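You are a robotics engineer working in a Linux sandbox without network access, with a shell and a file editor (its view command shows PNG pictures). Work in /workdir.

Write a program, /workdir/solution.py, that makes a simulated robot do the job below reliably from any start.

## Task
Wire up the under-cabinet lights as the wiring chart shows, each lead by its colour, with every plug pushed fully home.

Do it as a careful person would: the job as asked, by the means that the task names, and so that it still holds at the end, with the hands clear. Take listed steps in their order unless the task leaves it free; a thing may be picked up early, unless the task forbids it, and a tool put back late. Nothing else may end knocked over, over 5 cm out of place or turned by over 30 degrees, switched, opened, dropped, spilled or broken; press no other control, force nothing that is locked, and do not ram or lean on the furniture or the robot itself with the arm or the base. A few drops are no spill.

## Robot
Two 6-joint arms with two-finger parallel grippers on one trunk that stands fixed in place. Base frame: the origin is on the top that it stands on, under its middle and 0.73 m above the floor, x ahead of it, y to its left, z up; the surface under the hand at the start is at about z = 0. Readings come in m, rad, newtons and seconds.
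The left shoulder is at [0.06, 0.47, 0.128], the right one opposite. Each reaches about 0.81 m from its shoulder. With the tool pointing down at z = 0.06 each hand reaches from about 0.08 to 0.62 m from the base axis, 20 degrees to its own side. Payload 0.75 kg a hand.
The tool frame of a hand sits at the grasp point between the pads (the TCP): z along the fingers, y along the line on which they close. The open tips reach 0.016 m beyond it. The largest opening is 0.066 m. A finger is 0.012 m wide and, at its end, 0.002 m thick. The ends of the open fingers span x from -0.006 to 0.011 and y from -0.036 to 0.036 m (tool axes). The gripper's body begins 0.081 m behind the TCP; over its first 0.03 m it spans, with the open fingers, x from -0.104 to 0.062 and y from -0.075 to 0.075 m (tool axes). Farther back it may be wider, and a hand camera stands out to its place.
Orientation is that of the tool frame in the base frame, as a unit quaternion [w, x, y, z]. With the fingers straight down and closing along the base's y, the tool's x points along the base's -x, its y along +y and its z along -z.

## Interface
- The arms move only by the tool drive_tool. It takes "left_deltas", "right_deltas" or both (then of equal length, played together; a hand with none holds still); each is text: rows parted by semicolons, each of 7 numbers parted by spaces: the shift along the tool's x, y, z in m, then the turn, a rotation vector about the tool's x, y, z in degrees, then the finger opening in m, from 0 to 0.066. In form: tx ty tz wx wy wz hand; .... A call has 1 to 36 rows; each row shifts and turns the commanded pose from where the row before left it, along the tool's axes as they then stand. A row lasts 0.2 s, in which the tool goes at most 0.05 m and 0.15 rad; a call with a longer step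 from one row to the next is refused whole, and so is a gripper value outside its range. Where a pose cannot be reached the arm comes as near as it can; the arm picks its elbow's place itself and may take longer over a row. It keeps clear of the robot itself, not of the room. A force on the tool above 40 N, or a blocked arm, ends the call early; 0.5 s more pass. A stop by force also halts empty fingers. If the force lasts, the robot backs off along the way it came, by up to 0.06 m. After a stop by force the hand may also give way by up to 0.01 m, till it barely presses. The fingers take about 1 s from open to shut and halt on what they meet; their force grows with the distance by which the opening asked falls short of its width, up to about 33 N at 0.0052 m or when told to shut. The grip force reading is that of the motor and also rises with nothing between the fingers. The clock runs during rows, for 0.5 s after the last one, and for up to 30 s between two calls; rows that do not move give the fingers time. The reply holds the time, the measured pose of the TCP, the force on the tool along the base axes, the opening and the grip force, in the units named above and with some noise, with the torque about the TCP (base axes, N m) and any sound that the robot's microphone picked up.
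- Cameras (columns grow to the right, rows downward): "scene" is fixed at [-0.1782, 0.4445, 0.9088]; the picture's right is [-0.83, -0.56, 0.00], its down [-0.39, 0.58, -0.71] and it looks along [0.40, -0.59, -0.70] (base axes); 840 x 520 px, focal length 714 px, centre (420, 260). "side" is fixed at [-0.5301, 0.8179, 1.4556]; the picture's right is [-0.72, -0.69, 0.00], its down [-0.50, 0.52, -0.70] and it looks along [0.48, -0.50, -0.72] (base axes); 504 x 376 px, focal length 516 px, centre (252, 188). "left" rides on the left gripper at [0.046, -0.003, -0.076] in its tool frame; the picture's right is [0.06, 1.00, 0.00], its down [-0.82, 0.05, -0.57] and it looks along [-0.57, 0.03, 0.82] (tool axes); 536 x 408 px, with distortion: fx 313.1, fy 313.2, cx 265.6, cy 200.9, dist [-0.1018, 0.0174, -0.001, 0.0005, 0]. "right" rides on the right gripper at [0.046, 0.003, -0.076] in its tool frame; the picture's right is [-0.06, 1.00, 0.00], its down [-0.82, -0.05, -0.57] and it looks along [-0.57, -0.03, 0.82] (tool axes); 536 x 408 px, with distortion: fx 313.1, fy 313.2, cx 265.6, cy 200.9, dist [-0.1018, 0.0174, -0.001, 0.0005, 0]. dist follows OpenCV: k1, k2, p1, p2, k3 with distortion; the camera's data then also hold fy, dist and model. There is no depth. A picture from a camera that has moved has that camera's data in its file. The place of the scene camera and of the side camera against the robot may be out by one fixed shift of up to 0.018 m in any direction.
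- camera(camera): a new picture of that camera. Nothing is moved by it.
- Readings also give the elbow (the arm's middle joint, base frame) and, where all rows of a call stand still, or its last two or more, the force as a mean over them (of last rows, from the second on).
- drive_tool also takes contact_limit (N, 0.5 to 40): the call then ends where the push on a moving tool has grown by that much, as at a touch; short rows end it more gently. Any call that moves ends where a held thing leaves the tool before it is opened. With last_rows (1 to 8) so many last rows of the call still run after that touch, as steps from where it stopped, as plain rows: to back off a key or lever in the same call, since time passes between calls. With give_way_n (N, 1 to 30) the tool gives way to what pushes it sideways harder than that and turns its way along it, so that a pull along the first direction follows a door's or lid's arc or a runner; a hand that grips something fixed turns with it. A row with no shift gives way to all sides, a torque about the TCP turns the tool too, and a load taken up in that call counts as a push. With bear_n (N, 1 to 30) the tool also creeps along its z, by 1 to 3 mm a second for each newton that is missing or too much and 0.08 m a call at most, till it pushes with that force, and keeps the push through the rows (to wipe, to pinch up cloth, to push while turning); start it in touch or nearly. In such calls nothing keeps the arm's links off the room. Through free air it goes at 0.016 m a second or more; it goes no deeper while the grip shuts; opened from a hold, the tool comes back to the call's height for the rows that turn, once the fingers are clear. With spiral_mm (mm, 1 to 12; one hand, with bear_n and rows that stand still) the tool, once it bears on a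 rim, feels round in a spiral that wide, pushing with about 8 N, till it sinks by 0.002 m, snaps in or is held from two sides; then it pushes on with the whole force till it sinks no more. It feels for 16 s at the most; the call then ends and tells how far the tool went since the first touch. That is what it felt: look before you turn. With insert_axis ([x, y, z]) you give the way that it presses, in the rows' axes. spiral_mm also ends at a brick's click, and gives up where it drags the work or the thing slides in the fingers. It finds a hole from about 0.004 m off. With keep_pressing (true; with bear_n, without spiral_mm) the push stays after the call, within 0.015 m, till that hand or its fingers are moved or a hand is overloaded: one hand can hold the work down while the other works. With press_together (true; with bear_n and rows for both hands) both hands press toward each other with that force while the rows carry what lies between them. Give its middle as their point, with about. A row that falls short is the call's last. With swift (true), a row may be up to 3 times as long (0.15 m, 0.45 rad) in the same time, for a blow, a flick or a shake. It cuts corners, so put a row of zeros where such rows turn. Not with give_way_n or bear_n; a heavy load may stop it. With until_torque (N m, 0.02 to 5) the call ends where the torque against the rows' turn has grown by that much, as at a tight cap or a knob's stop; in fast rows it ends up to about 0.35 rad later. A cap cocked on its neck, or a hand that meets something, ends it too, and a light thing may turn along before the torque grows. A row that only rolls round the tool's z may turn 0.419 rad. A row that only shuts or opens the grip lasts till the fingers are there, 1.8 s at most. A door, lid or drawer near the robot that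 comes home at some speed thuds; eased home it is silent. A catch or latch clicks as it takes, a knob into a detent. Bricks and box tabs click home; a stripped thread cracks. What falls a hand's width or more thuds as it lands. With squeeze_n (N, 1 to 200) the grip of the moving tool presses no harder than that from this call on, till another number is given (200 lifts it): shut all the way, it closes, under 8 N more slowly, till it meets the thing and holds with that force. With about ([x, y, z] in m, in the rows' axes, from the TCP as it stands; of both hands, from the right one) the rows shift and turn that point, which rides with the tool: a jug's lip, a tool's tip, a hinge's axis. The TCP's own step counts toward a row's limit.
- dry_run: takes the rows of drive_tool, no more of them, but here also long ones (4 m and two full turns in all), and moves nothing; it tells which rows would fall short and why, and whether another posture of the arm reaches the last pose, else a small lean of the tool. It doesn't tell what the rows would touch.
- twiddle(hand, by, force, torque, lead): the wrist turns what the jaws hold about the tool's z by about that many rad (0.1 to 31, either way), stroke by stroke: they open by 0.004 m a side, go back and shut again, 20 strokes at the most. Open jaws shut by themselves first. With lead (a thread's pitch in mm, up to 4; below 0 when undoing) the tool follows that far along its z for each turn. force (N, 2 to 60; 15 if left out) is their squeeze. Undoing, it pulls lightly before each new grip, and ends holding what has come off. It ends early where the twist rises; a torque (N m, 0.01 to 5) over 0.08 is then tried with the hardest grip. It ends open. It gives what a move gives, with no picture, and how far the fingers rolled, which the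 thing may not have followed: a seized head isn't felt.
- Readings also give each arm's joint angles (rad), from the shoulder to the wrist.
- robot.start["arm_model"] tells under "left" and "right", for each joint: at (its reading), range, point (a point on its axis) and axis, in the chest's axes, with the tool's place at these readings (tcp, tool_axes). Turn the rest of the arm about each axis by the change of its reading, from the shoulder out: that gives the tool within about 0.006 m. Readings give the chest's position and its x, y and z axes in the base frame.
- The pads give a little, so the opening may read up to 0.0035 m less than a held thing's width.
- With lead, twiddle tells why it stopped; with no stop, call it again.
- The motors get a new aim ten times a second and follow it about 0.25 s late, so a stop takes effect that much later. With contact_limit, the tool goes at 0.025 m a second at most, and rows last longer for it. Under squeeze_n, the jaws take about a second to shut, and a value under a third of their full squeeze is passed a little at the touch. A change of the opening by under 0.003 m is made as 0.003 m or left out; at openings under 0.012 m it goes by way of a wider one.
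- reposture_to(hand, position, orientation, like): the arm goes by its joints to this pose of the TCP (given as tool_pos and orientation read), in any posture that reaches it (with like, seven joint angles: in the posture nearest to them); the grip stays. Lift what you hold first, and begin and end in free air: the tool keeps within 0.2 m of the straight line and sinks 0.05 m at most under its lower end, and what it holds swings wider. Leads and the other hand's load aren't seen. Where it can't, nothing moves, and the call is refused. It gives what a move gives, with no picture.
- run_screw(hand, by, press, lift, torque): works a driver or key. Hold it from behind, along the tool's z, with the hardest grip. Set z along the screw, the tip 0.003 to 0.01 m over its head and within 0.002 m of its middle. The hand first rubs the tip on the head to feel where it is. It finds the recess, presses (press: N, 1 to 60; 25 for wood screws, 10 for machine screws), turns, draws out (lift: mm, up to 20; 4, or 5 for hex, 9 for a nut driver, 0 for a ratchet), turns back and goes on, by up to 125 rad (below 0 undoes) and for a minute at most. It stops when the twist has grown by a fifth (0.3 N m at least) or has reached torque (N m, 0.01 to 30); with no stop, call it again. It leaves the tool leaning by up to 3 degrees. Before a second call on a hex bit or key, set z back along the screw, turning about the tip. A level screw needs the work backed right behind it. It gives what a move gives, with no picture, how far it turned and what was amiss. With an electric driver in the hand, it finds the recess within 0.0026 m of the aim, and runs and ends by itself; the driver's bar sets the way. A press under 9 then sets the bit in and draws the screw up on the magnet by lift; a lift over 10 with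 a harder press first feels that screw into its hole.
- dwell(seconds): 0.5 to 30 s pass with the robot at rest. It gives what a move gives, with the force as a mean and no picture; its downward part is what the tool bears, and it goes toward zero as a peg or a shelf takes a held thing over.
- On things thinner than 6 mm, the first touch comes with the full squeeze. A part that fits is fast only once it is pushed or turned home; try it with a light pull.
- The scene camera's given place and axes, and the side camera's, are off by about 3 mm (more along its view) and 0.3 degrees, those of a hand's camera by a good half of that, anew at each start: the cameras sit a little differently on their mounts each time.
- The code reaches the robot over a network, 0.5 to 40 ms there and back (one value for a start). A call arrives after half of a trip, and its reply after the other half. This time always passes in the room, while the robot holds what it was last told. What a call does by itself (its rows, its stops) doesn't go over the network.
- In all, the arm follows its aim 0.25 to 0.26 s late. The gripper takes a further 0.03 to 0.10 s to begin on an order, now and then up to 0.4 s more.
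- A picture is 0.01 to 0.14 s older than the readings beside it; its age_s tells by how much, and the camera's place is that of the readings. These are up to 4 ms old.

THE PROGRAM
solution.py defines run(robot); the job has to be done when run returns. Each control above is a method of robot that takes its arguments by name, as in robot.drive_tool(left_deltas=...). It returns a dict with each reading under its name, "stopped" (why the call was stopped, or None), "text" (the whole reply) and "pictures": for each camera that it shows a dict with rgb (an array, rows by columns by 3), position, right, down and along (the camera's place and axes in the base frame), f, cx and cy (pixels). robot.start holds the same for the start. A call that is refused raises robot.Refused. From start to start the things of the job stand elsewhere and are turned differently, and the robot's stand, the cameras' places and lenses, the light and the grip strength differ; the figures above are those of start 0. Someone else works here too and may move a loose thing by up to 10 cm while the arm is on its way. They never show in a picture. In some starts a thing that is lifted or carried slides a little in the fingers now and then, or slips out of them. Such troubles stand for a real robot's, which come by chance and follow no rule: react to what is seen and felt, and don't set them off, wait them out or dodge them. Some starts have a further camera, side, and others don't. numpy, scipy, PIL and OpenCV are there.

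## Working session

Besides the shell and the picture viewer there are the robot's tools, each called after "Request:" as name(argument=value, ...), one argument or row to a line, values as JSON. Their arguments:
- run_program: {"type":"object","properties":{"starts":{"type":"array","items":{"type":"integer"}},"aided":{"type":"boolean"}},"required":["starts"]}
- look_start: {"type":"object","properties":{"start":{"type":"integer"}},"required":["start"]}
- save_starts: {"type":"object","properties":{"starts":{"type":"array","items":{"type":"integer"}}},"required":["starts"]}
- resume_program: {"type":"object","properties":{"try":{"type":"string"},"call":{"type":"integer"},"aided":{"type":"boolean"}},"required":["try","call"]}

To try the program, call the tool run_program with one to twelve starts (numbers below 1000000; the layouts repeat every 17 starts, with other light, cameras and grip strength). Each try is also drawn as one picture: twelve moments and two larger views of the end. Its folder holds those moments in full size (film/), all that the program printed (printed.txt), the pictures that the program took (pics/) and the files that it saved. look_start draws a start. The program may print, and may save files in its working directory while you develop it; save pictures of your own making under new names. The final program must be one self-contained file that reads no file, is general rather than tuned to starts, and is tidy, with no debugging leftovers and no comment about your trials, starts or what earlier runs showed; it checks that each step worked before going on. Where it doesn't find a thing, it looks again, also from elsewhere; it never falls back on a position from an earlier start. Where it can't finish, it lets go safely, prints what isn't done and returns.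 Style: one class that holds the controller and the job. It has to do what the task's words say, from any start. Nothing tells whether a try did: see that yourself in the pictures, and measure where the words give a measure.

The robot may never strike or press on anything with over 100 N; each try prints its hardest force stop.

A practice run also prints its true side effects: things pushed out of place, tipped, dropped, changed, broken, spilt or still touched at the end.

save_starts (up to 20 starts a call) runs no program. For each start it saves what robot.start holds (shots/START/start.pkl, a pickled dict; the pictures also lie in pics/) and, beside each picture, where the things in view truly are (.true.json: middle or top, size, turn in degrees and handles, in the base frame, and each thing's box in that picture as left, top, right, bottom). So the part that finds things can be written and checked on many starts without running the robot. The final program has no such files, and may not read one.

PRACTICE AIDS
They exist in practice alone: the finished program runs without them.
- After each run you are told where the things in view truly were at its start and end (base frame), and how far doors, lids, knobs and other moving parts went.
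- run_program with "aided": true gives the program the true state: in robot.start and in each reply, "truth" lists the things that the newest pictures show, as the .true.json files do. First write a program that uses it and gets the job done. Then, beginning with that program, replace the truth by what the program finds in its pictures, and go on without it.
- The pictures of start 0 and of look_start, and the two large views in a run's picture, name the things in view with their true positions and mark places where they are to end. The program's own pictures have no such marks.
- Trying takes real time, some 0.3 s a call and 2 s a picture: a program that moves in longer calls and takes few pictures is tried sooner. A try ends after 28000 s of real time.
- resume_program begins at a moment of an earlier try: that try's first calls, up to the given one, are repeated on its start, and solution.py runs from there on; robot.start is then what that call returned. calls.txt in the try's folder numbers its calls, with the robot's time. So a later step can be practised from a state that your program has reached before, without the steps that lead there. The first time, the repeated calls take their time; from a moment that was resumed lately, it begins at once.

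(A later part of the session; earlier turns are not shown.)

Request:
run_program(
  starts=[442,444,445,447,448,450,451,453,454,456,457,458],
  aided=true,
)

```text
start 442: the program ran to its end; ended at 1262 s after 956 calls; force stops 0; side effects: none; picture: runs/034_start442/film.png
truly, at the start (base frame, m): black lead middle [0.325, -0.023, 0.003]; black plug middle [0.41, -0.026, 0.006], turned -127.0 degrees; black plug middle [0.379, -0.068, 0.006], turned -127.0 degrees; white lead middle [0.236, 0.062, 0.003]; white plug middle [0.317, 0.058, 0.006], turned -112.0 degrees; white plug middle [0.298, 0.01, 0.006], turned -112.0 degrees; red lead middle [0.261, -0.553, 0.002]; red plug middle [0.355, -0.49, 0.006], turned -69.0 degrees; red plug middle [0.373, -0.538, 0.006], turned -69.0 degrees; blue lead middle [0.3, -0.232, 0.002]; blue plug middle [0.4, -0.191, 0.006], turned -74.0 degrees; blue plug middle [0.414, -0.241, 0.006], turned -74.0 degrees; yellow lead middle [0.209, -0.288, 0.002]; yellow plug middle [0.321, -0.278, 0.006], turned -98.0 degrees; yellow plug middle [0.314, -0.33, 0.006], turned -98.0 degrees; hot water header middle [0.409, 0.527, 0.026], turned -90.0 degrees
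truly, at the end (base frame, m): black lead middle [0.37, -0.01, 0.018]; black plug middle [0.441, 0.045, 0.026], turned -90.0 degrees; black plug middle [0.441, -0.03, 0.026], turned -90.0 degrees; white lead middle [0.365, -0.101, 0.017]; white plug middle [0.441, -0.07, 0.026], turned -90.0 degrees; white plug middle [0.441, -0.132, 0.026], turned -90.0 degrees; red lead middle [0.352, -0.293, 0.011]; red plug middle [0.441, -0.172, 0.026], turned -89.0 degrees; red plug middle [0.441, -0.417, 0.026], turned -91.0 degrees; blue lead middle [0.335, -0.261, 0.013]; blue plug middle [0.441, -0.212, 0.026], turned -90.0 degrees; blue plug middle [0.441, -0.325, 0.026], turned -90.0 degrees; yellow lead middle [0.355, -0.38, 0.012]; yellow plug middle [0.441, -0.252, 0.026], turned -89.0 degrees; yellow plug middle [0.441, -0.509, 0.026], turned -90.0 degrees; blue handled valve middle [0.314, 0.3, 0.03], turned -102.0 degrees
Trouble: the lead has slipped out of the fingers
Trouble: the white plug is not under the hand
Trouble: the held thing has left the tool

start 444: the program ran to its end; ended at 1176 s after 885 calls; force stops 0; side effects: none; picture: runs/034_start444/film.png
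truly, at the start (base frame, m): black lead middle [0.307, -0.127, 0.003]; black plug middle [0.381, -0.095, 0.006], turned -85.0 degrees; black plug middle [0.385, -0.147, 0.006], turned -85.0 degrees; white lead middle [0.19, 0.023, 0.003]; white plug middle [0.271, 0.032, 0.006], turned -102.0 degrees; white plug middle [0.26, -0.019, 0.006], turned -102.0 degrees; red lead middle [0.271, -0.542, 0.002]; red plug middle [0.367, -0.482, 0.006], turned -72.0 degrees; red plug middle [0.384, -0.531, 0.006], turned -72.0 degrees; blue lead middle [0.257, -0.19, 0.002]; blue plug middle [0.365, -0.221, 0.006], turned -120.0 degrees; blue plug middle [0.339, -0.266, 0.006], turned -120.0 degrees; yellow lead middle [0.317, -0.249, 0.003]; yellow plug middle [0.43, -0.25, 0.006], turned -104.0 degrees; yellow plug middle [0.417, -0.3, 0.006], turned -104.0 degrees; hot water header middle [0.409, 0.527, 0.026], turned -90.0 degrees
truly, at the end (base frame, m): black lead middle [0.366, 0.007, 0.018]; black plug middle [0.441, 0.045, 0.027], turned -90.0 degrees; black plug middle [0.441, -0.03, 0.026], turned -90.0 degrees; white lead middle [0.365, -0.101, 0.017]; white plug middle [0.441, -0.07, 0.026], turned -90.0 degrees; white plug middle [0.441, -0.132, 0.026], turned -90.0 degrees; red lead middle [0.352, -0.292, 0.011]; red plug middle [0.441, -0.172, 0.026], turned -90.0 degrees; red plug middle [0.441, -0.417, 0.026], turned -91.0 degrees; blue lead middle [0.334, -0.272, 0.012]; blue plug middle [0.441, -0.212, 0.026], turned -89.0 degrees; blue plug middle [0.441, -0.325, 0.026], turned -90.0 degrees; yellow lead middle [0.355, -0.38, 0.012]; yellow plug middle [0.441, -0.252, 0.026], turned -89.0 degrees; yellow plug middle [0.441, -0.509, 0.026], turned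 -90.0 degrees; blue handled valve middle [0.314, 0.3, 0.03], turned -102.0 degrees
Trouble: the held thing has left the tool
Trouble: the red plug is not under the hand
Trouble: the held thing has left the tool
Trouble: the held thing has left the tool

start 445: the program ran to its end; ended at 1329 s after 992 calls; force stops 0; side effects: none; picture: runs/034_start445/film.png
truly, at the start (base frame, m): black lead middle [0.325, 0.019, 0.003]; black plug middle [0.401, 0.045, 0.006], turned -89.0 degrees; black plug middle [0.402, -0.007, 0.006], turned -89.0 degrees; white lead middle [0.347, 0.133, 0.003]; white plug middle [0.426, 0.146, 0.006], turned -99.0 degrees; white plug middle [0.418, 0.094, 0.006], turned -99.0 degrees; red lead middle [0.295, -0.458, 0.002]; red plug middle [0.405, -0.438, 0.006], turned -93.0 degrees; red plug middle [0.403, -0.49, 0.006], turned -93.0 degrees; blue lead middle [0.279, -0.25, 0.002]; blue plug middle [0.355, -0.167, 0.006], turned -56.0 degrees; blue plug middle [0.384, -0.21, 0.006], turned -56.0 degrees; yellow lead middle [0.287, -0.351, 0.002]; yellow plug middle [0.371, -0.276, 0.006], turned -61.0 degrees; yellow plug middle [0.396, -0.321, 0.006], turned -61.0 degrees; copper hammer arrester middle [0.465, 0.349, 0.05], turned -90.0 degrees
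truly, at the end (base frame, m): black lead middle [0.366, 0.057, 0.018]; black plug middle [0.441, 0.095, 0.027], turned -90.0 degrees; black plug middle [0.441, 0.02, 0.026], turned -90.0 degrees; white lead middle [0.365, -0.051, 0.018]; white plug middle [0.441, -0.02, 0.026], turned -90.0 degrees; white plug middle [0.441, -0.082, 0.026], turned -90.0 degrees; red lead middle [0.352, -0.245, 0.011]; red plug middle [0.441, -0.122, 0.026], turned -89.0 degrees; red plug middle [0.441, -0.367, 0.026], turned -90.0 degrees; blue lead middle [0.334, -0.216, 0.012]; blue plug middle [0.441, -0.162, 0.026], turned -90.0 degrees; blue plug middle [0.441, -0.275, 0.026], turned -90.0 degrees; yellow lead middle [0.355, -0.331, 0.013]; yellow plug middle [0.441, -0.202, 0.026], turned -90.0 degrees; yellow plug middle [0.441, -0.459, 0.026], turned -91.0 degrees; blue handled valve middle [0.389, 0.349, 0.03], turned -86.0 degrees
Trouble: the lead has slipped out of the fingers
Trouble: the held thing has left the tool
Trouble: the white plug is not under the hand

start 447: the program ran to its end; ended at 1232 s after 918 calls; force stops 0; side effects: none; picture: runs/034_start447/film.png
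truly, at the start (base frame, m): black lead middle [0.274, -0.059, 0.003]; black plug middle [0.349, -0.088, 0.006], turned -130.0 degrees; black plug middle [0.316, -0.128, 0.006], turned -130.0 degrees; white lead middle [0.303, 0.092, 0.003]; white plug middle [0.381, 0.115, 0.006], turned -92.0 degrees; white plug middle [0.379, 0.063, 0.006], turned -92.0 degrees; red lead middle [0.278, -0.453, 0.002]; red plug middle [0.386, -0.42, 0.006], turned -86.0 degrees; red plug middle [0.389, -0.472, 0.006], turned -86.0 degrees; blue lead middle [0.269, -0.163, 0.002]; blue plug middle [0.379, -0.186, 0.006], turned -115.0 degrees; blue plug middle [0.357, -0.233, 0.006], turned -115.0 degrees; yellow lead middle [0.301, -0.321, 0.002]; yellow plug middle [0.406, -0.279, 0.006], turned -81.0 degrees; yellow plug middle [0.413, -0.33, 0.006], turned -81.0 degrees; hot water header middle [0.409, 0.527, 0.026], turned -90.0 degrees
truly, at the end (base frame, m): black lead middle [0.366, 0.007, 0.016]; black plug middle [0.441, 0.045, 0.026], turned -90.0 degrees; black plug middle [0.441, -0.03, 0.026], turned -90.0 degrees; white lead middle [0.366, -0.103, 0.014]; white plug middle [0.441, -0.07, 0.026], turned -90.0 degrees; white plug middle [0.441, -0.132, 0.026], turned -90.0 degrees; red lead middle [0.352, -0.294, 0.011]; red plug middle [0.441, -0.172, 0.026], turned -89.0 degrees; red plug middle [0.441, -0.417, 0.026], turned -90.0 degrees; blue lead middle [0.334, -0.27, 0.013]; blue plug middle [0.441, -0.212, 0.026], turned -90.0 degrees; blue plug middle [0.441, -0.325, 0.026], turned -90.0 degrees; yellow lead middle [0.355, -0.38, 0.012]; yellow plug middle [0.441, -0.252, 0.026], turned -90.0 degrees; yellow plug middle [0.441, -0.509, 0.026], turned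 -90.0 degrees; blue handled valve middle [0.239, 0.298, 0.03], turned -82.0 degrees
Trouble: the lead has slipped out of the fingers
Trouble: the blue plug is not under the hand
Trouble: the held thing has left the tool
Trouble: the held thing has left the tool

start 448: the program ran to its end; ended at 1281 s after 958 calls; force stops 0; side effects: none; picture: runs/034_start448/film.png
truly, at the start (base frame, m): black lead middle [0.312, -0.049, 0.003]; black plug middle [0.392, -0.035, 0.006], turned -98.0 degrees; black plug middle [0.384, -0.086, 0.006], turned -98.0 degrees; white lead middle [0.299, 0.047, 0.003]; white plug middle [0.364, 0.095, 0.006], turned -73.0 degrees; white plug middle [0.38, 0.045, 0.006], turned -73.0 degrees; red lead middle [0.218, -0.34, 0.003]; red plug middle [0.328, -0.37, 0.006], turned -117.0 degrees; red plug middle [0.3, -0.415, 0.006], turned -117.0 degrees; blue lead middle [0.273, -0.12, 0.002]; blue plug middle [0.384, -0.136, 0.006], turned -112.0 degrees; blue plug middle [0.365, -0.185, 0.006], turned -112.0 degrees; yellow lead middle [0.21, -0.263, 0.003]; yellow plug middle [0.317, -0.225, 0.006], turned -82.0 degrees; yellow plug middle [0.321, -0.276, 0.006], turned -84.0 degrees; blue tube middle [0.3, 0.262, 0.051], turned -90.0 degrees
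truly, at the end (base frame, m): black lead middle [0.366, 0.056, 0.015]; black plug middle [0.441, 0.095, 0.026], turned -90.0 degrees; black plug middle [0.441, 0.02, 0.026], turned -90.0 degrees; white lead middle [0.365, -0.052, 0.017]; white plug middle [0.441, -0.02, 0.026], turned -90.0 degrees; white plug middle [0.441, -0.082, 0.026], turned -90.0 degrees; red lead middle [0.352, -0.244, 0.011]; red plug middle [0.441, -0.122, 0.026], turned -90.0 degrees; red plug middle [0.441, -0.367, 0.026], turned -91.0 degrees; blue lead middle [0.336, -0.228, 0.012]; blue plug middle [0.441, -0.162, 0.026], turned -90.0 degrees; blue plug middle [0.441, -0.275, 0.026], turned -90.0 degrees; yellow lead middle [0.356, -0.33, 0.013]; yellow plug middle [0.441, -0.202, 0.026], turned -90.0 degrees; yellow plug middle [0.441, -0.459, 0.026], turned -90.0 degrees; blue handled valve middle [0.314, 0.35, 0.03], turned -102.0 degrees
Trouble: the held thing has left the tool
Trouble: the red plug is not under the hand
Trouble: the held thing has left the tool

start 450: the program ran to its end; ended at 1204 s after 898 calls; force stops 0; side effects: none; picture: runs/034_start450/film.png
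truly, at the start (base frame, m): black lead middle [0.292, -0.007, 0.003]; black plug middle [0.37, -0.03, 0.006], turned -125.0 degrees; black plug middle [0.34, -0.072, 0.006], turned -125.0 degrees; white lead middle [0.344, 0.089, 0.003]; white plug middle [0.425, 0.09, 0.006], turned -108.0 degrees; white plug middle [0.409, 0.04, 0.006], turned -108.0 degrees; red lead middle [0.304, -0.429, 0.002]; red plug middle [0.407, -0.475, 0.006], turned -128.0 degrees; red plug middle [0.376, -0.517, 0.006], turned -128.0 degrees; blue lead middle [0.276, -0.163, 0.002]; blue plug middle [0.388, -0.152, 0.006], turned -98.0 degrees; blue plug middle [0.381, -0.203, 0.006], turned -98.0 degrees; yellow lead middle [0.314, -0.245, 0.002]; yellow plug middle [0.426, -0.25, 0.006], turned -106.0 degrees; yellow plug middle [0.412, -0.3, 0.006], turned -106.0 degrees; hot water header middle [0.409, 0.527, 0.026], turned -90.0 degrees
truly, at the end (base frame, m): black lead middle [0.366, 0.007, 0.017]; black plug middle [0.441, 0.045, 0.026], turned -90.0 degrees; black plug middle [0.441, -0.03, 0.026], turned -90.0 degrees; white lead middle [0.366, -0.103, 0.014]; white plug middle [0.441, -0.07, 0.026], turned -90.0 degrees; white plug middle [0.441, -0.132, 0.026], turned -90.0 degrees; red lead middle [0.352, -0.295, 0.011]; red plug middle [0.441, -0.172, 0.026], turned -90.0 degrees; red plug middle [0.441, -0.417, 0.026], turned -90.0 degrees; blue lead middle [0.334, -0.271, 0.013]; blue plug middle [0.441, -0.212, 0.026], turned -90.0 degrees; blue plug middle [0.441, -0.325, 0.026], turned -90.0 degrees; yellow lead middle [0.356, -0.38, 0.013]; yellow plug middle [0.441, -0.252, 0.026], turned -89.0 degrees; yellow plug middle [0.441, -0.509, 0.026], turned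 -90.0 degrees; blue handled valve middle [0.314, 0.3, 0.03], turned -102.0 degrees
Trouble: the lead has slipped out of the fingers
Trouble: the held thing has left the tool
Trouble: stopped in row 17 (right hand): the held thing left the tool; the commanded pose is now the measured one
Trouble: the lead has slipped out of the fingers

start 451: the program ran to its end; ended at 1309 s after 978 calls; force stops 0; side effects: none; picture: runs/034_start451/film.png
truly, at the start (base frame, m): black lead middle [0.35, -0.084, 0.003]; black plug middle [0.426, -0.058, 0.006], turned -90.0 degrees; black plug middle [0.426, -0.11, 0.006], turned -90.0 degrees; white lead middle [0.281, 0.033, 0.003]; white plug middle [0.353, 0.071, 0.006], turned -81.0 degrees; white plug middle [0.361, 0.019, 0.006], turned -81.0 degrees; red lead middle [0.322, -0.391, 0.002]; red plug middle [0.428, -0.431, 0.006], turned -116.0 degrees; red plug middle [0.398, -0.471, 0.006], turned -126.0 degrees; blue lead middle [0.268, -0.235, 0.002]; blue plug middle [0.337, -0.146, 0.006], turned -51.0 degrees; blue plug middle [0.369, -0.186, 0.006], turned -51.0 degrees; yellow lead middle [0.283, -0.317, 0.003]; yellow plug middle [0.386, -0.282, 0.006], turned -81.0 degrees; yellow plug middle [0.396, -0.315, 0.006], turned -82.0 degrees; hot water header middle [0.409, 0.527, 0.026], turned -90.0 degrees
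truly, at the end (base frame, m): black lead middle [0.366, 0.007, 0.016]; black plug middle [0.441, 0.045, 0.026], turned -90.0 degrees; black plug middle [0.441, -0.03, 0.026], turned -90.0 degrees; white lead middle [0.365, -0.102, 0.017]; white plug middle [0.441, -0.07, 0.026], turned -90.0 degrees; white plug middle [0.441, -0.132, 0.026], turned -90.0 degrees; red lead middle [0.352, -0.294, 0.011]; red plug middle [0.441, -0.172, 0.026], turned -89.0 degrees; red plug middle [0.441, -0.417, 0.026], turned -91.0 degrees; blue lead middle [0.334, -0.27, 0.012]; blue plug middle [0.441, -0.212, 0.026], turned -90.0 degrees; blue plug middle [0.441, -0.325, 0.026], turned -90.0 degrees; yellow lead middle [0.355, -0.381, 0.013]; yellow plug middle [0.441, -0.252, 0.026], turned -90.0 degrees; yellow plug middle [0.441, -0.509, 0.026], turned -91.0 degrees; blue handled valve middle [0.314, 0.3, 0.03], turned -102.0 degrees
Trouble: the red plug is not under the hand
Trouble: the lead has slipped out of the fingers
Trouble: the held thing has left the tool

start 453: the program ran to its end; ended at 1172 s after 876 calls; force stops 0; side effects: none; picture: runs/034_start453/film.png
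truly, at the start (base frame, m): black lead middle [0.336, -0.102, 0.003]; black plug middle [0.388, -0.039, 0.006], turned -58.0 degrees; black plug middle [0.415, -0.084, 0.006], turned -58.0 degrees; white lead middle [0.19, 0.055, 0.003]; white plug middle [0.271, 0.046, 0.006], turned -114.0 degrees; white plug middle [0.249, -0.001, 0.006], turned -114.0 degrees; red lead middle [0.308, -0.397, 0.002]; red plug middle [0.416, -0.43, 0.006], turned -120.0 degrees; red plug middle [0.39, -0.475, 0.006], turned -120.0 degrees; blue lead middle [0.274, -0.195, 0.002]; blue plug middle [0.385, -0.209, 0.006], turned -111.0 degrees; blue plug middle [0.367, -0.258, 0.006], turned -111.0 degrees; yellow lead middle [0.288, -0.303, 0.002]; yellow plug middle [0.4, -0.313, 0.006], turned -108.0 degrees; yellow plug middle [0.383, -0.363, 0.006], turned -108.0 degrees; hot water header middle [0.409, 0.527, 0.026], turned -90.0 degrees
truly, at the end (base frame, m): black lead middle [0.366, 0.008, 0.018]; black plug middle [0.441, 0.045, 0.027], turned -90.0 degrees; black plug middle [0.441, -0.03, 0.026], turned -90.0 degrees; white lead middle [0.366, -0.103, 0.014]; white plug middle [0.441, -0.07, 0.026], turned -90.0 degrees; white plug middle [0.441, -0.132, 0.026], turned -90.0 degrees; red lead middle [0.352, -0.294, 0.011]; red plug middle [0.441, -0.172, 0.026], turned -90.0 degrees; red plug middle [0.441, -0.417, 0.026], turned -90.0 degrees; blue lead middle [0.334, -0.27, 0.013]; blue plug middle [0.441, -0.212, 0.026], turned -90.0 degrees; blue plug middle [0.441, -0.325, 0.026], turned -90.0 degrees; yellow lead middle [0.356, -0.38, 0.013]; yellow plug middle [0.441, -0.252, 0.026], turned -89.0 degrees; yellow plug middle [0.441, -0.509, 0.026],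 turned -90.0 degrees; blue handled valve middle [0.314, 0.3, 0.03], turned -102.0 degrees
Trouble: the held thing has left the tool
Trouble: stopped in row 3 (right hand): the held thing left the tool; the commanded pose is now the measured one
Trouble: the held thing has left the tool
Trouble: the lead has slipped out of the fingers

start 454: the program ran to its end; ended at 1474 s after 1069 calls; force stops 0; side effects: none; picture: runs/034_start454/film.png
truly, at the start (base frame, m): black lead middle [0.313, -0.069, 0.003]; black plug middle [0.369, -0.01, 0.006], turned -62.0 degrees; black plug middle [0.393, -0.056, 0.006], turned -61.0 degrees; white lead middle [0.28, 0.062, 0.003]; white plug middle [0.354, 0.095, 0.006], turned -85.0 degrees; white plug middle [0.359, 0.043, 0.006], turned -85.0 degrees; red lead middle [0.296, -0.423, 0.002]; red plug middle [0.409, -0.449, 0.006], turned -117.0 degrees; red plug middle [0.38, -0.493, 0.006], turned -111.0 degrees; blue lead middle [0.278, -0.254, 0.002]; blue plug middle [0.353, -0.17, 0.006], turned -55.0 degrees; blue plug middle [0.383, -0.213, 0.006], turned -55.0 degrees; yellow lead middle [0.263, -0.397, 0.003]; yellow plug middle [0.367, -0.353, 0.006], turned -81.0 degrees; yellow plug middle [0.376, -0.406, 0.006], turned -81.0 degrees; hot water header middle [0.409, 0.527, 0.026], turned -90.0 degrees
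truly, at the end (base frame, m): black lead middle [0.366, 0.007, 0.019]; black plug middle [0.441, 0.045, 0.027], turned -90.0 degrees; black plug middle [0.441, -0.03, 0.026], turned -90.0 degrees; white lead middle [0.365, -0.102, 0.017]; white plug middle [0.441, -0.07, 0.026], turned -90.0 degrees; white plug middle [0.441, -0.132, 0.026], turned -90.0 degrees; red lead middle [0.352, -0.295, 0.011]; red plug middle [0.441, -0.172, 0.026], turned -89.0 degrees; red plug middle [0.441, -0.417, 0.026], turned -90.0 degrees; blue lead middle [0.334, -0.268, 0.012]; blue plug middle [0.441, -0.212, 0.026], turned -90.0 degrees; blue plug middle [0.441, -0.325, 0.026], turned -90.0 degrees; yellow lead middle [0.355, -0.381, 0.013]; yellow plug middle [0.441, -0.252, 0.026], turned -90.0 degrees; yellow plug middle [0.441, -0.509, 0.026], turned -91.0 degrees; blue handled valve middle [0.314, 0.3, 0.03], turned -102.0 degrees
Trouble: the lead has slipped out of the fingers
Trouble: the held thing has left the tool
Trouble: the blue plug is not under the hand

start 456: the program ran to its end; ended at 1183 s after 881 calls; force stops 0; side effects: none; picture: runs/034_start456/film.png
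truly, at the start (base frame, m): black lead middle [0.24, -0.097, 0.003]; black plug middle [0.321, -0.098, 0.006], turned -109.0 degrees; black plug middle [0.304, -0.147, 0.006], turned -109.0 degrees; white lead middle [0.332, -0.052, 0.003]; white plug middle [0.396, -0.002, 0.006], turned -71.0 degrees; white plug middle [0.413, -0.051, 0.006], turned -71.0 degrees; red lead middle [0.292, -0.444, 0.002]; red plug middle [0.404, -0.462, 0.006], turned -114.0 degrees; red plug middle [0.383, -0.509, 0.006], turned -115.0 degrees; blue lead middle [0.306, -0.171, 0.002]; blue plug middle [0.402, -0.107, 0.006], turned -97.0 degrees; blue plug middle [0.396, -0.158, 0.006], turned -97.0 degrees; yellow lead middle [0.289, -0.332, 0.002]; yellow plug middle [0.409, -0.336, 0.006], turned -93.0 degrees; yellow plug middle [0.38, -0.379, 0.006], turned -101.0 degrees; hot water header middle [0.409, 0.527, 0.026], turned -90.0 degrees
truly, at the end (base frame, m): black lead middle [0.366, 0.007, 0.018]; black plug middle [0.441, 0.045, 0.026], turned -90.0 degrees; black plug middle [0.441, -0.03, 0.026], turned -90.0 degrees; white lead middle [0.365, -0.101, 0.017]; white plug middle [0.441, -0.07, 0.026], turned -90.0 degrees; white plug middle [0.441, -0.132, 0.026], turned -90.0 degrees; red lead middle [0.352, -0.294, 0.011]; red plug middle [0.441, -0.172, 0.026], turned -89.0 degrees; red plug middle [0.441, -0.417, 0.026], turned -90.0 degrees; blue lead middle [0.349, -0.299, 0.013]; blue plug middle [0.441, -0.212, 0.026], turned -90.0 degrees; blue plug middle [0.441, -0.325, 0.026], turned -90.0 degrees; yellow lead middle [0.358, -0.383, 0.012]; yellow plug middle [0.441, -0.252, 0.026], turned -89.0 degrees; yellow plug middle [0.441, -0.509, 0.026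], turned -90.0 degrees; hot water header middle [0.409, 0.527, 0.026], turned -90.0 degrees
Trouble: the held thing has left the tool
Trouble: the lead has slipped out of the fingers
Trouble: the held thing has left the tool
Trouble: the black plug is not under the hand

start 457: the program ran to its end; ended at 1505 s after 1098 calls; force stops 0; side effects: none; picture: runs/034_start457/film.png
truly, at the start (base frame, m): black lead middle [0.318, -0.082, 0.003]; black plug middle [0.399, -0.08, 0.006], turned -108.0 degrees; black plug middle [0.384, -0.13, 0.006], turned -107.0 degrees; white lead middle [0.214, -0.01, 0.003]; white plug middle [0.281, 0.035, 0.006], turned -75.0 degrees; white plug middle [0.294, -0.015, 0.006], turned -75.0 degrees; red lead middle [0.321, -0.416, 0.003]; red plug middle [0.429, -0.441, 0.006], turned -119.0 degrees; red plug middle [0.408, -0.491, 0.006], turned -115.0 degrees; blue lead middle [0.325, -0.135, 0.003]; blue plug middle [0.428, -0.179, 0.006], turned -127.0 degrees; blue plug middle [0.397, -0.221, 0.006], turned -127.0 degrees; yellow lead middle [0.268, -0.399, 0.005]; yellow plug middle [0.353, -0.323, 0.006], turned -60.0 degrees; yellow plug middle [0.376, -0.373, 0.006], turned -63.0 degrees; hot water header middle [0.409, 0.527, 0.026], turned -90.0 degrees
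truly, at the end (base frame, m): black lead middle [0.366, 0.007, 0.016]; black plug middle [0.441, 0.045, 0.026], turned -90.0 degrees; black plug middle [0.441, -0.03, 0.026], turned -90.0 degrees; white lead middle [0.365, -0.102, 0.017]; white plug middle [0.441, -0.07, 0.026], turned -90.0 degrees; white plug middle [0.441, -0.132, 0.026], turned -90.0 degrees; red lead middle [0.353, -0.293, 0.012]; red plug middle [0.441, -0.172, 0.026], turned -62.0 degrees; red plug middle [0.441, -0.417, 0.026], turned -91.0 degrees; blue lead middle [0.334, -0.27, 0.012]; blue plug middle [0.441, -0.212, 0.026], turned -90.0 degrees; blue plug middle [0.441, -0.325, 0.026], turned -90.0 degrees; yellow lead middle [0.356, -0.382, 0.016]; yellow plug middle [0.441, -0.509, 0.026], turned 89.0 degrees; yellow plug middle [0.441, -0.252, 0.026], turned 90.0 degrees; blue handled valve middle [0.314, 0.3, 0.03], turned -102.0 degrees
Trouble: the yellow plug is not under the hand
Trouble: the held thing has left the tool
Trouble: the held thing has left the tool

start 458: the program ran to its end; ended at 1342 s after 1001 calls; force stops 0; side effects: none; picture: runs/034_start458/film.png
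truly, at the start (base frame, m): black lead middle [0.236, -0.141, 0.003]; black plug middle [0.313, -0.117, 0.006], turned -91.0 degrees; black plug middle [0.312, -0.169, 0.006], turned -91.0 degrees; white lead middle [0.254, 0.018, 0.003]; white plug middle [0.333, 0.038, 0.006], turned -94.0 degrees; white plug middle [0.329, -0.014, 0.006], turned -94.0 degrees; red lead middle [0.322, -0.436, 0.002]; red plug middle [0.432, -0.411, 0.006], turned -90.0 degrees; red plug middle [0.432, -0.463, 0.006], turned -90.0 degrees; blue lead middle [0.306, -0.132, 0.006]; blue plug middle [0.415, -0.16, 0.006], turned -123.0 degrees; blue plug middle [0.386, -0.204, 0.006], turned -123.0 degrees; yellow lead middle [0.266, -0.273, 0.002]; yellow plug middle [0.377, -0.26, 0.006], turned -96.0 degrees; yellow plug middle [0.371, -0.311, 0.006], turned -96.0 degrees; copper hammer arrester middle [0.465, 0.349, 0.05], turned -90.0 degrees
truly, at the end (base frame, m): black lead middle [0.366, 0.059, 0.017]; black plug middle [0.441, 0.095, 0.026], turned -90.0 degrees; black plug middle [0.441, 0.02, 0.026], turned -90.0 degrees; white lead middle [0.365, -0.051, 0.017]; white plug middle [0.441, -0.02, 0.026], turned -90.0 degrees; white plug middle [0.441, -0.082, 0.026], turned -90.0 degrees; red lead middle [0.352, -0.245, 0.011]; red plug middle [0.441, -0.122, 0.026], turned -90.0 degrees; red plug middle [0.441, -0.367, 0.026], turned -90.0 degrees; blue lead middle [0.336, -0.228, 0.015]; blue plug middle [0.441, -0.162, 0.026], turned -90.0 degrees; blue plug middle [0.441, -0.275, 0.026], turned -90.0 degrees; yellow lead middle [0.356, -0.33, 0.013]; yellow plug middle [0.441, -0.202, 0.026], turned -90.0 degrees; yellow plug middle [0.441, -0.459, 0.026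], turned -90.0 degrees; blue handled valve middle [0.314, 0.35, 0.03], turned -102.0 degrees
Trouble: the yellow plug is not under the hand
Trouble: the lead has slipped out of the fingers
Trouble: the held thing has left the tool
```

```bash
cd /workdir; python3 build.py; wc -l solution.py; awk 'length>120{print FILENAME": "FNR": "length}' solution.py; python3 -m pyflakes solution.py 2>&1 | head; python3 - <<'EOF'
import ast,re
s=open('solution.py').read(); t=ast.parse(s)
names=set()
for n in ast.walk(t):
    if isinstance(n,(ast.FunctionDef,ast.ClassDef)): names.add(n.name)
for n in t.body:
    if isinstance(n,ast.Assign):
        for x in ast.walk(n):
            if isinstance(x,ast.Name) and isinstance(x.ctx,ast.Store): names.add(x.id)
print('unused',[n for n in names if len(re.findall(r'\b'+n+r'\b',s))<2])
print('classes',[n.name for n in ast.walk(t) if isinstance(n,ast.ClassDef)])
print([ (i+1,l.strip()) for i,l in enumerate(s.split('\n')) if re.search(r'open\(|truth|pickle|imwrite|print\(|trial|start \d|earlier run|debug',l)])
EOF
cat src/b_vision.py; cat src/z_run.py
```

```text
1804 solution.py
python3.13: No module named pyflakes
unused ['__init__']
classes ['Wiring']
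[(1785, 'print("Trouble:", trouble)'), (1799, 'print("Not done: the %s lead is %s \'%s\'." % (')]


# ---------------------------------------------------------------- pictures

def make_view(picture):
    rgb = picture["rgb"].astype(np.float32)
    return Record(rgb=rgb, hidden=np.zeros(rgb.shape[:2], np.float32),
                  focal=np.array([picture["f"], picture.get("fy", picture["f"])]),
                  centre=np.array([picture["cx"], picture["cy"]]),
                  dist=np.array(picture.get("dist", np.zeros(5)), float),
                  given=pose(nearest_rotation([picture[k] for k in ("right", "down", "along")]),
                             picture["position"]))


def project(view, points):
    """Pixels of points given in the camera's frame."""
    flat = np.clip(points[..., :2] / np.maximum(points[..., 2:], 1e-3), -1.6, 1.6)
    x, y = flat[..., 0], flat[..., 1]
    k1, k2, p1, p2, k3 = view.dist
    r = x * x + y * y
    gain = 1 + r * (k1 + r * (k2 + r * k3))
    bent = np.stack([x * gain + 2 * p1 * x * y + p2 * (r + 2 * x * x),
                     y * gain + p1 * (r + 2 * y * y) + 2 * p2 * x * y], -1)
    return bent * view.focal + view.centre


def sample(image, pixels):
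    flat = pixels.reshape(-1, 2).astype(np.float32)
    padded = np.concatenate([flat, np.zeros((1024 - len(flat) % 1024, 2), np.float32)])
    values = cv2.remap(image, padded.reshape(-1, 1024, 2), None, cv2.INTER_LINEAR,
                       borderMode=cv2.BORDER_REPLICATE)
    return values.reshape((-1,) + image.shape[2:])[:len(flat)].reshape(pixels.shape[:-1] + image.shape[2:])


def visible(view, pixels):
    size = np.array(view.hidden.shape[::-1])
    return ((pixels > 1) & (pixels < size - 2)).all(-1) & (sample(view.hidden, pixels) < 0.5)


def disc(radius):
    return cv2.getStructuringElement(cv2.MORPH_ELLIPSE, (2 * radius + 1, 2 * radius + 1))


def finger_mask(view, mount, opening, margin):
    mask = np.zeros(view.hidden.shape, np.uint8)
    for side in (1, -1):
        corners = (FINGER + [0, opening / 2, 0]) * [1, side, 1]
        outline = np.linspace(corners, np.roll(corners, -1, 0), 8, axis=1).reshape(-1, 3)
        cv2.fillPoly(mask, [project(view, apply(inv(mount), outline)).round().astype(np.int32)], 1)
    return cv2.dilate(mask, disc(margin)).astype(np.float32)


def first_hit(solid, eye, points):
    """Which of the solid's boxes the rays through the points meet first; -1 for none."""
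    rays = points - eye
    rays = np.where(np.abs(rays) < 1e-9, 1e-9, rays)[:, None]
    near, far = (solid.lo - eye) / rays, (solid.hi - eye) / rays
    enter, leave = np.minimum(near, far).max(2), np.maximum(near, far).min(2)
    depth = np.where((enter < leave) & (enter > 0), enter, np.inf)
    return np.where(np.isfinite(depth.min(1)), depth.argmin(1), -1)


def contour(solid, eye, step):
    """Points on the outlines of rounded boxes, with their tangents, normals and box numbers."""
    found = []
    for part, (lo, hi, radius) in enumerate(zip(solid.lo, solid.hi, solid.radius)):
        middle, half = (lo + hi) / 2, (hi - lo) / 2
        for axis in range(3):
            tangent = np.eye(3)[axis]
            count = int(2 * (half[axis] - 0.7 * radius - 0.001) / step) + 1
            along = (np.arange(count) - (count - 1) / 2) * step
            for signs in ((1, 1), (1, -1), (-1, 1), (-1, -1)):
                outward = np.roll((0,) + signs, axis)
                if (outward * (eye - middle) > half).sum() != 1:
                    continue
                points = middle + outward * (half - radius) + along[:, None] * tangent
                normals = unit(np.cross(tangent, points - eye))
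                normals *= np.sign(normals @ outward)[:, None]
                found.append(np.column_stack([points + radius * normals, np.tile(tangent, (count, 1)),
                                              normals, np.full(count, part)]))
    found = np.concatenate(found)
    return found[:, :3], found[:, 3:6], found[:, 6:9], found[:, 9].astype(int)


def parabola_peak(before, at, after):
    return np.clip(0.5 * (before - after) / np.minimum(before - 2 * at + after, -1e-9), -1, 1)


def match_edges(view, seen, points, tangents, normals, hues, reach, weight, either=False):
    """Look along each normal for the fall of its hue, or for either a fall or a rise.

    Gives rows of (point, pixel found, direction in the picture, weight); the weight is zero
    where an edge that should be in view was not found."""
    local = apply(seen, points)
    pixels = project(view, local)
    along = project(view, apply(seen, points + 1e-3 * tangents)) - pixels
    usable = (np.linalg.norm(along, axis=1) > 0.25) & (local[:, 2] > 0.04)
    along = unit(along)
    across = along[:, ::-1] * [-1, 1]
    outward = project(view, apply(seen, points + 1e-3 * normals)) - pixels
    across *= np.sign((across * outward).sum(1))[:, None]
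    steps = np.arange(-reach - 3, reach + 3.1, 0.5)
    lines = pixels[:, None] + across[:, None] * steps[:, None]
    usable &= visible(view, lines[:, 2:-2:2]).all(1)
    colours = sum(sample(view.rgb, lines + side * along[:, None]) for side in (-1.5, 0, 1.5)) / 3
    profile = (colours * hues[:, None]).sum(2)
    fall = -2 * ndimage.gaussian_filter1d(profile, 1.5, axis=1, order=1)[:, 5:-5]
    steps = steps[5:-5]
    row = np.arange(len(points))
    merit = fall
    if either:
        fall = np.abs(fall)
        merit = np.minimum(fall, 8) + 0.1 * fall
    best = (merit * (1 - 0.4 * (steps / reach) ** 2))[:, 1:-1].argmax(1) + 1
    before, at, after = (fall[row, best + k] for k in (-1, 0, 1))
    good = (at > 2.5) & (at >= 0.97 * np.maximum(before, after))
    offsets = steps[best] + 0.5 * parabola_peak(before, at, after)
    weights = weight * good * np.clip(at / 15, 0, 1)
    return np.column_stack([points, pixels + offsets[:, None] * across, across, weights])[usable]


def correlate(patch, weight, model):
    """The normalised correlation with the model over the unhidden part, at each offset."""
    def total(image, kernel):
        return cv2.matchTemplate(image, kernel, cv2.TM_CCORR)

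    patch, model, ones = weight * (patch - patch.mean()), model - model.mean(), np.ones_like(model)
    count = total(weight, ones) + 1e-3
    a, b = total(patch, ones), total(weight, model)
    spreads = (total(patch * patch, ones) - a * a / count) * (total(weight, model * model) - b * b / count)
    score = (total(patch, model) - a * b / count) / np.sqrt(np.maximum(spreads, 1.0))
    return score, count / model.size


def match_socket(view, seen, centre, reach):
    """The pixel of an empty socket's middle, or None."""
    pixel = project(view, apply(seen, centre))
    per_mm = project(view, apply(seen, centre + 1e-3 * np.eye(3)[1:])) - pixel
    coarsest = np.linalg.svd(per_mm)[1][1]
    if coarsest < 0.55 or np.abs(pixel - view.centre).max() > view.centre[0]:
        return None
    cell, half = 0.00025, 22
    slack = int(reach / coarsest * 1e-3 / cell) + 3
    y, z = np.meshgrid(*[np.arange(-half - slack, half + slack + 1) * cell] * 2)
    pixels = project(view, apply(seen, centre + np.stack([0 * y, y, z], -1)))
    radius = np.hypot(y, z)[slack:-slack, slack:-slack]
    face = RAIL.colour[first_hit(RAIL, centre - [0.1, 0, 0], centre[None])[0]].mean()
    model = np.where(radius < HOLE_RADIUS, 8, np.where(radius < RING_RADIUS, 140, face))
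    blur = 0.8e-3 / cell / np.linalg.norm(per_mm, axis=1)[::-1]
    model = ndimage.gaussian_filter(model.astype(np.float32), blur, mode="nearest")
    score, shown = correlate(sample(view.rgb, pixels).mean(2), visible(view, pixels).astype(np.float32), model)
    score[shown < 0.35] = 0
    row, column = np.add(np.unravel_index(score[1:-1, 1:-1].argmax(), (2 * slack - 1,) * 2), 1)
    if score[row, column] < 0.8 or score[row - 1:row + 2, column - 1:column + 2].min() <= 0:
        return None
    offset = np.array([0, column - slack + parabola_peak(*score[row, column - 1:column + 2]),
                       row - slack + parabola_peak(*score[row - 1:row + 2, column])]) * cell
    return project(view, apply(seen, centre + offset))


def match_rail(view, seen, reach, empty):
    """Matches for the outlines of the rail and its devices, and for the empty sockets."""
    eye = inv(seen)[:3, 3]
    points, tangents, normals, parts = contour(RAIL, eye, 0.005)
    behind = first_hit(RAIL, eye, points + 0.002 * normals)
    contrast = RAIL.colour[parts] - np.vstack([RAIL.colour, TABLE])[behind]
    keep = ((first_hit(RAIL, eye, points - 0.001 * normals) == parts)
            & (first_hit(RAIL, eye, points + 0.004 * normals) == behind)
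            & (np.linalg.norm(contrast, axis=1) > 50)
            & ~((behind < 0) & (RAIL.colour[parts, 2] > 90)))
    rows = [match_edges(view, seen, points[keep], tangents[keep], normals[keep],
                        unit(contrast[keep]), min(reach, 8), 0.8 if reach < 8 else 0.05)]
    for name in empty:
        pixel = match_socket(view, seen, SOCKETS[name], reach + 1)
        if pixel is not None:
            rows.append([np.r_[SOCKETS[name], pixel, direction, 15.0] for direction in np.eye(2)])
    return np.concatenate(rows)


def match_plug(view, seen, reach, colour):
    """Matches for the outline of a plug's body and strain relief, and for the top of its rear face."""
    eye = inv(seen)[:3, 3]
    points, tangents, normals, _ = contour(BODY, eye, 0.0012)
    relief = plug_outlines(view, seen)[1]
    pixels = project(view, apply(seen, points))
    keep = np.array([cv2.pointPolygonTest(relief, tuple(p), True) < -2 for p in pixels])
    parts = [(points[keep], tangents[keep], normals[keep])]
    (x0, r0), (x1, r1) = RELIEF
    share = np.linspace(0.1, 0.9, 7)[:, None]
    for side in (1, -1):
        normal = side * unit(np.cross([1, 0, 0], eye))
        points = (x0 + share * (x1 - x0)) * np.array([1, 0, 0]) + (r0 + share * (r1 - r0)) * normal
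        points = points[first_hit(BODY, eye, points + 0.001 * normal) < 0]
        tangent = unit(np.array([x1 - x0, 0, 0]) + (r1 - r0) * normal)
        parts.append((points, np.tile(tangent, (len(points), 1)), np.tile(normal, (len(points), 1))))
    points, tangents, normals = (np.concatenate(column) for column in zip(*parts))
    rows = match_edges(view, seen, points, tangents, normals, np.tile(HUES[colour], (len(points), 1)), reach, 2.0,
                       either=colour == "black")
    if unit(eye - CREASE[0])[0] > -0.3:
        return rows
    tangents, normals, hues = np.tile([[(0, 1, 0)], [(0, 0, -1)], [(0.6, 0.6, 0.6)]], (1, len(CREASE), 1))
    return np.concatenate([rows, match_edges(view, seen, CREASE, tangents, normals, hues, reach, 2.0)])


def match_fingers(view, seen, reach, opening):
    """Matches for the edges of both fingers near their ends."""
    parts = []
    for first, last, normal, share in ((1, 0, (1, 0, 0), np.linspace(0.03, 0.6, 16)),
                                       (2, 3, (0, -1, 0), np.linspace(0.15, 0.85, 6)),
                                       (3, 4, (0, -1, 0), np.linspace(0.03, 0.55, 14))):
        edge = FINGER[last] - FINGER[first]
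        points = FINGER[first] + [0, opening / 2, 0] + share[:, None] * edge
        parts += [np.stack(np.broadcast_arrays(points, unit(edge), normal)) * [1, side, 1] for side in (1, -1)]
    points, tangents, normals = np.concatenate(parts, axis=1)
    return match_edges(view, seen, points, tangents, normals, np.tile(HUES["black"], (len(points), 1)), reach, 1.0)


def plug_outlines(view, seen):
    """The convex outlines in the picture of a plug's body, strain relief, cable end and pin."""
    return [cv2.convexHull(project(view, apply(seen, part)).astype(np.float32)) for part in PLUG_PARTS]


def hide_plug(view, seen, margin):
    mask = np.zeros(view.hidden.shape, np.uint8)
    for outline in plug_outlines(view, seen):
        cv2.fillConvexPoly(mask, outline.round().astype(np.int32), 1)
    view.hidden = np.maximum(view.hidden, cv2.dilate(mask, disc(margin)))


def fit_from(start, view, model, mean, covariance, matcher, reaches):
    precision = np.linalg.inv(covariance)
    state = np.array(start, float)
    for reach in reaches:
        seen = model(state)
        rows = matcher(seen, reach)
        points, pixels, directions, weights = rows[:, :3], rows[:, 3:5], rows[:, 5:7], rows[:, 7]

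        def misses(at):
            return ((project(view, apply(at, points)) - pixels) * directions).sum(1)

        slope = (jacobian(lambda v: misses(seen @ twist(v)), np.zeros(6))
                 @ jacobian(lambda s: untwist(inv(seen) @ model(s)), state))
        for scale in (reach / 2, reach / 4, reach / 6, reach / 8):
            miss = misses(model(state))
            weighted = slope.T * weights / (1 + (miss / max(scale, 0.6)) ** 2)
            information = weighted @ slope + precision
            state = state - np.linalg.solve(information, weighted @ miss + precision @ (state - mean))
    agree = (np.abs(misses(model(state))) < 1.0) & (weights > 0)
    support, surprise = weights[agree].sum(), np.sqrt((state - mean) @ precision @ (state - mean))
    return Record(state=state, covariance=np.linalg.inv(information), share=agree.sum() / max(len(rows), 1),
                  support=support, surprise=surprise, merit=support - surprise ** 2)


def fit(view, model, mean, covariance, matcher, reaches, starts):
    """Fit a state to a picture, against its prior: the best fit from any of the starts.

    model(state) is the thing's pose in the camera's frame, and matcher(pose, reach) gives
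    the matches near that pose."""
    return max((fit_from(start, view, model, mean, covariance, matcher, reaches) for start in starts),
               key=lambda each: each.merit)


def fit_plug(view, seen, colour, spread, reaches, starts=(np.zeros(6),)):
    """Fit a plug near the pose at which the camera should see it."""
    return fit(view, lambda state: seen @ twist(state), np.zeros(6), np.diag(spread ** 2),
               lambda at, reach: match_plug(view, at, reach, colour), reaches, starts)


def state_for(model, seen, mean, covariance):
    """The likeliest state that gives a pose."""
    state = mean
    for _ in range(3):
        slope = jacobian(lambda s: untwist(inv(seen) @ model(s)), state)
        miss = untwist(inv(seen) @ model(state)) + slope @ (mean - state)
        state = mean - covariance @ slope.T @ np.linalg.solve(slope @ covariance @ slope.T + 1e-8 * np.eye(6), miss)
    return state


def rail_likeness(view, candidates, blur):
    """How well the picture's colours agree with the rail at each of the candidate poses."""
    seen = candidates[len(candidates) // 2]
    ys = np.arange(-0.36, 0.40, 0.008)
    section = ([(x, 0.0) for x in (-0.02, -0.01, 0.02, 0.05)] + [(0.0, z) for z in (0.005, 0.015, 0.035)]
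               + [(x, 0.044) for x in (0.008, 0.02, 0.035)])
    points = np.array([(x, y, z) for x, z in section for y in ys])
    parts = first_hit(RAIL, inv(seen)[:3, 3], points)
    local = apply(seen, points)
    keep = ((parts >= 0) | (points[:, 0] < 0)) & (np.abs(local[:, :2]).max(1) < 1.1 * local[:, 2])
    keep = np.random.default_rng(0).permutation(np.flatnonzero(keep))[:400]
    mix = np.array([[0.33, 2.5], [0.33, 0.0], [0.33, -2.5]], np.float32)
    expected = np.vstack([RAIL.colour, TABLE])[parts[keep]] @ mix
    image = cv2.GaussianBlur(view.rgb, (0, 0), blur) @ mix
    scores = []
    for batch in np.array_split(candidates, len(candidates) // 2000 + 1):
        pixels = project(view, points[keep] @ batch[:, :3, :3].transpose(0, 2, 1) + batch[:, None, :3, 3])
        weight = visible(view, pixels)[..., None]
        count = weight.sum(1, keepdims=True) + 1e-6
        a, b = ((v - (v * weight).sum(1, keepdims=True) / count) * weight
                for v in (sample(image, pixels), expected))
        score = (a * b).sum((1, 2)) / np.sqrt((a * a).sum((1, 2)) * (b * b).sum((1, 2)) + 1e-6)
        scores.append(score * np.minimum(count[:, 0, 0] / (0.5 * len(keep) + 1), 1))
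    return np.concatenate(scores)


def search_rail(view, candidates_at, middle, span, counts, blur):
    """A coarse-to-fine grid search for the rail over three numbers."""
    span = np.array(span, float)
    for _ in range(3):
        axes = [m + np.linspace(-s, s, n) for m, s, n in zip(middle, span, counts)]
        grid = np.stack(np.meshgrid(*axes), -1).reshape(-1, 3)
        scores = rail_likeness(view, candidates_at(grid), blur)
        middle = grid[scores.argmax()]
        span, counts, blur = 3 * span / (np.array(counts) - 1), (7, 7, 7), max(blur / 2, 1)
    return candidates_at(middle[None])[0], scores.max()


def poses(rotations, places):
    matrices = np.tile(np.eye(4), (len(rotations), 1, 1))
    matrices[:, :3, :3], matrices[:, :3, 3] = rotations, places
    return matrices


def find_rail_on_table(view):
    """The rail's pose in the base frame, roughly, from a fixed camera."""
    def candidates_at(grid):
        return inv(view.given) @ poses(turn("z", grid[:, 2:]), grid * [1, 1, 0])

    seen, score = search_rail(view, candidates_at, (0.48, 0.0, 0.0), (0.15, 0.42, 20), (21, 43, 11), 4)
    return view.given @ seen, score


def aim_at_rail(view, seen):
    """The rail's pose in a hand's camera, allowing for an error in the camera's aim."""
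    def candidates_at(grid):
        return poses(Rotation.from_rotvec(grid, degrees=True).as_matrix(), 0) @ seen

    return search_rail(view, candidates_at, (0, 0, 0), (12, 12, 12), (15, 15, 9), 3)[0]


def run(robot):
    Wiring(robot).run()
```

```bash
cd /workdir; cp solution.py solution_v13_final.py; md5sum solution.py; ls runs | sed 's/.*start//' | sort -n | uniq | awk '$1>=1000' | tr '\n' ' '
```

```text
5b3a04c1965105999deee33dc8387381  solution.py
1003 1004 1005 1006 1007 1008 1009 1010 1011 1012 1013 1018 
```

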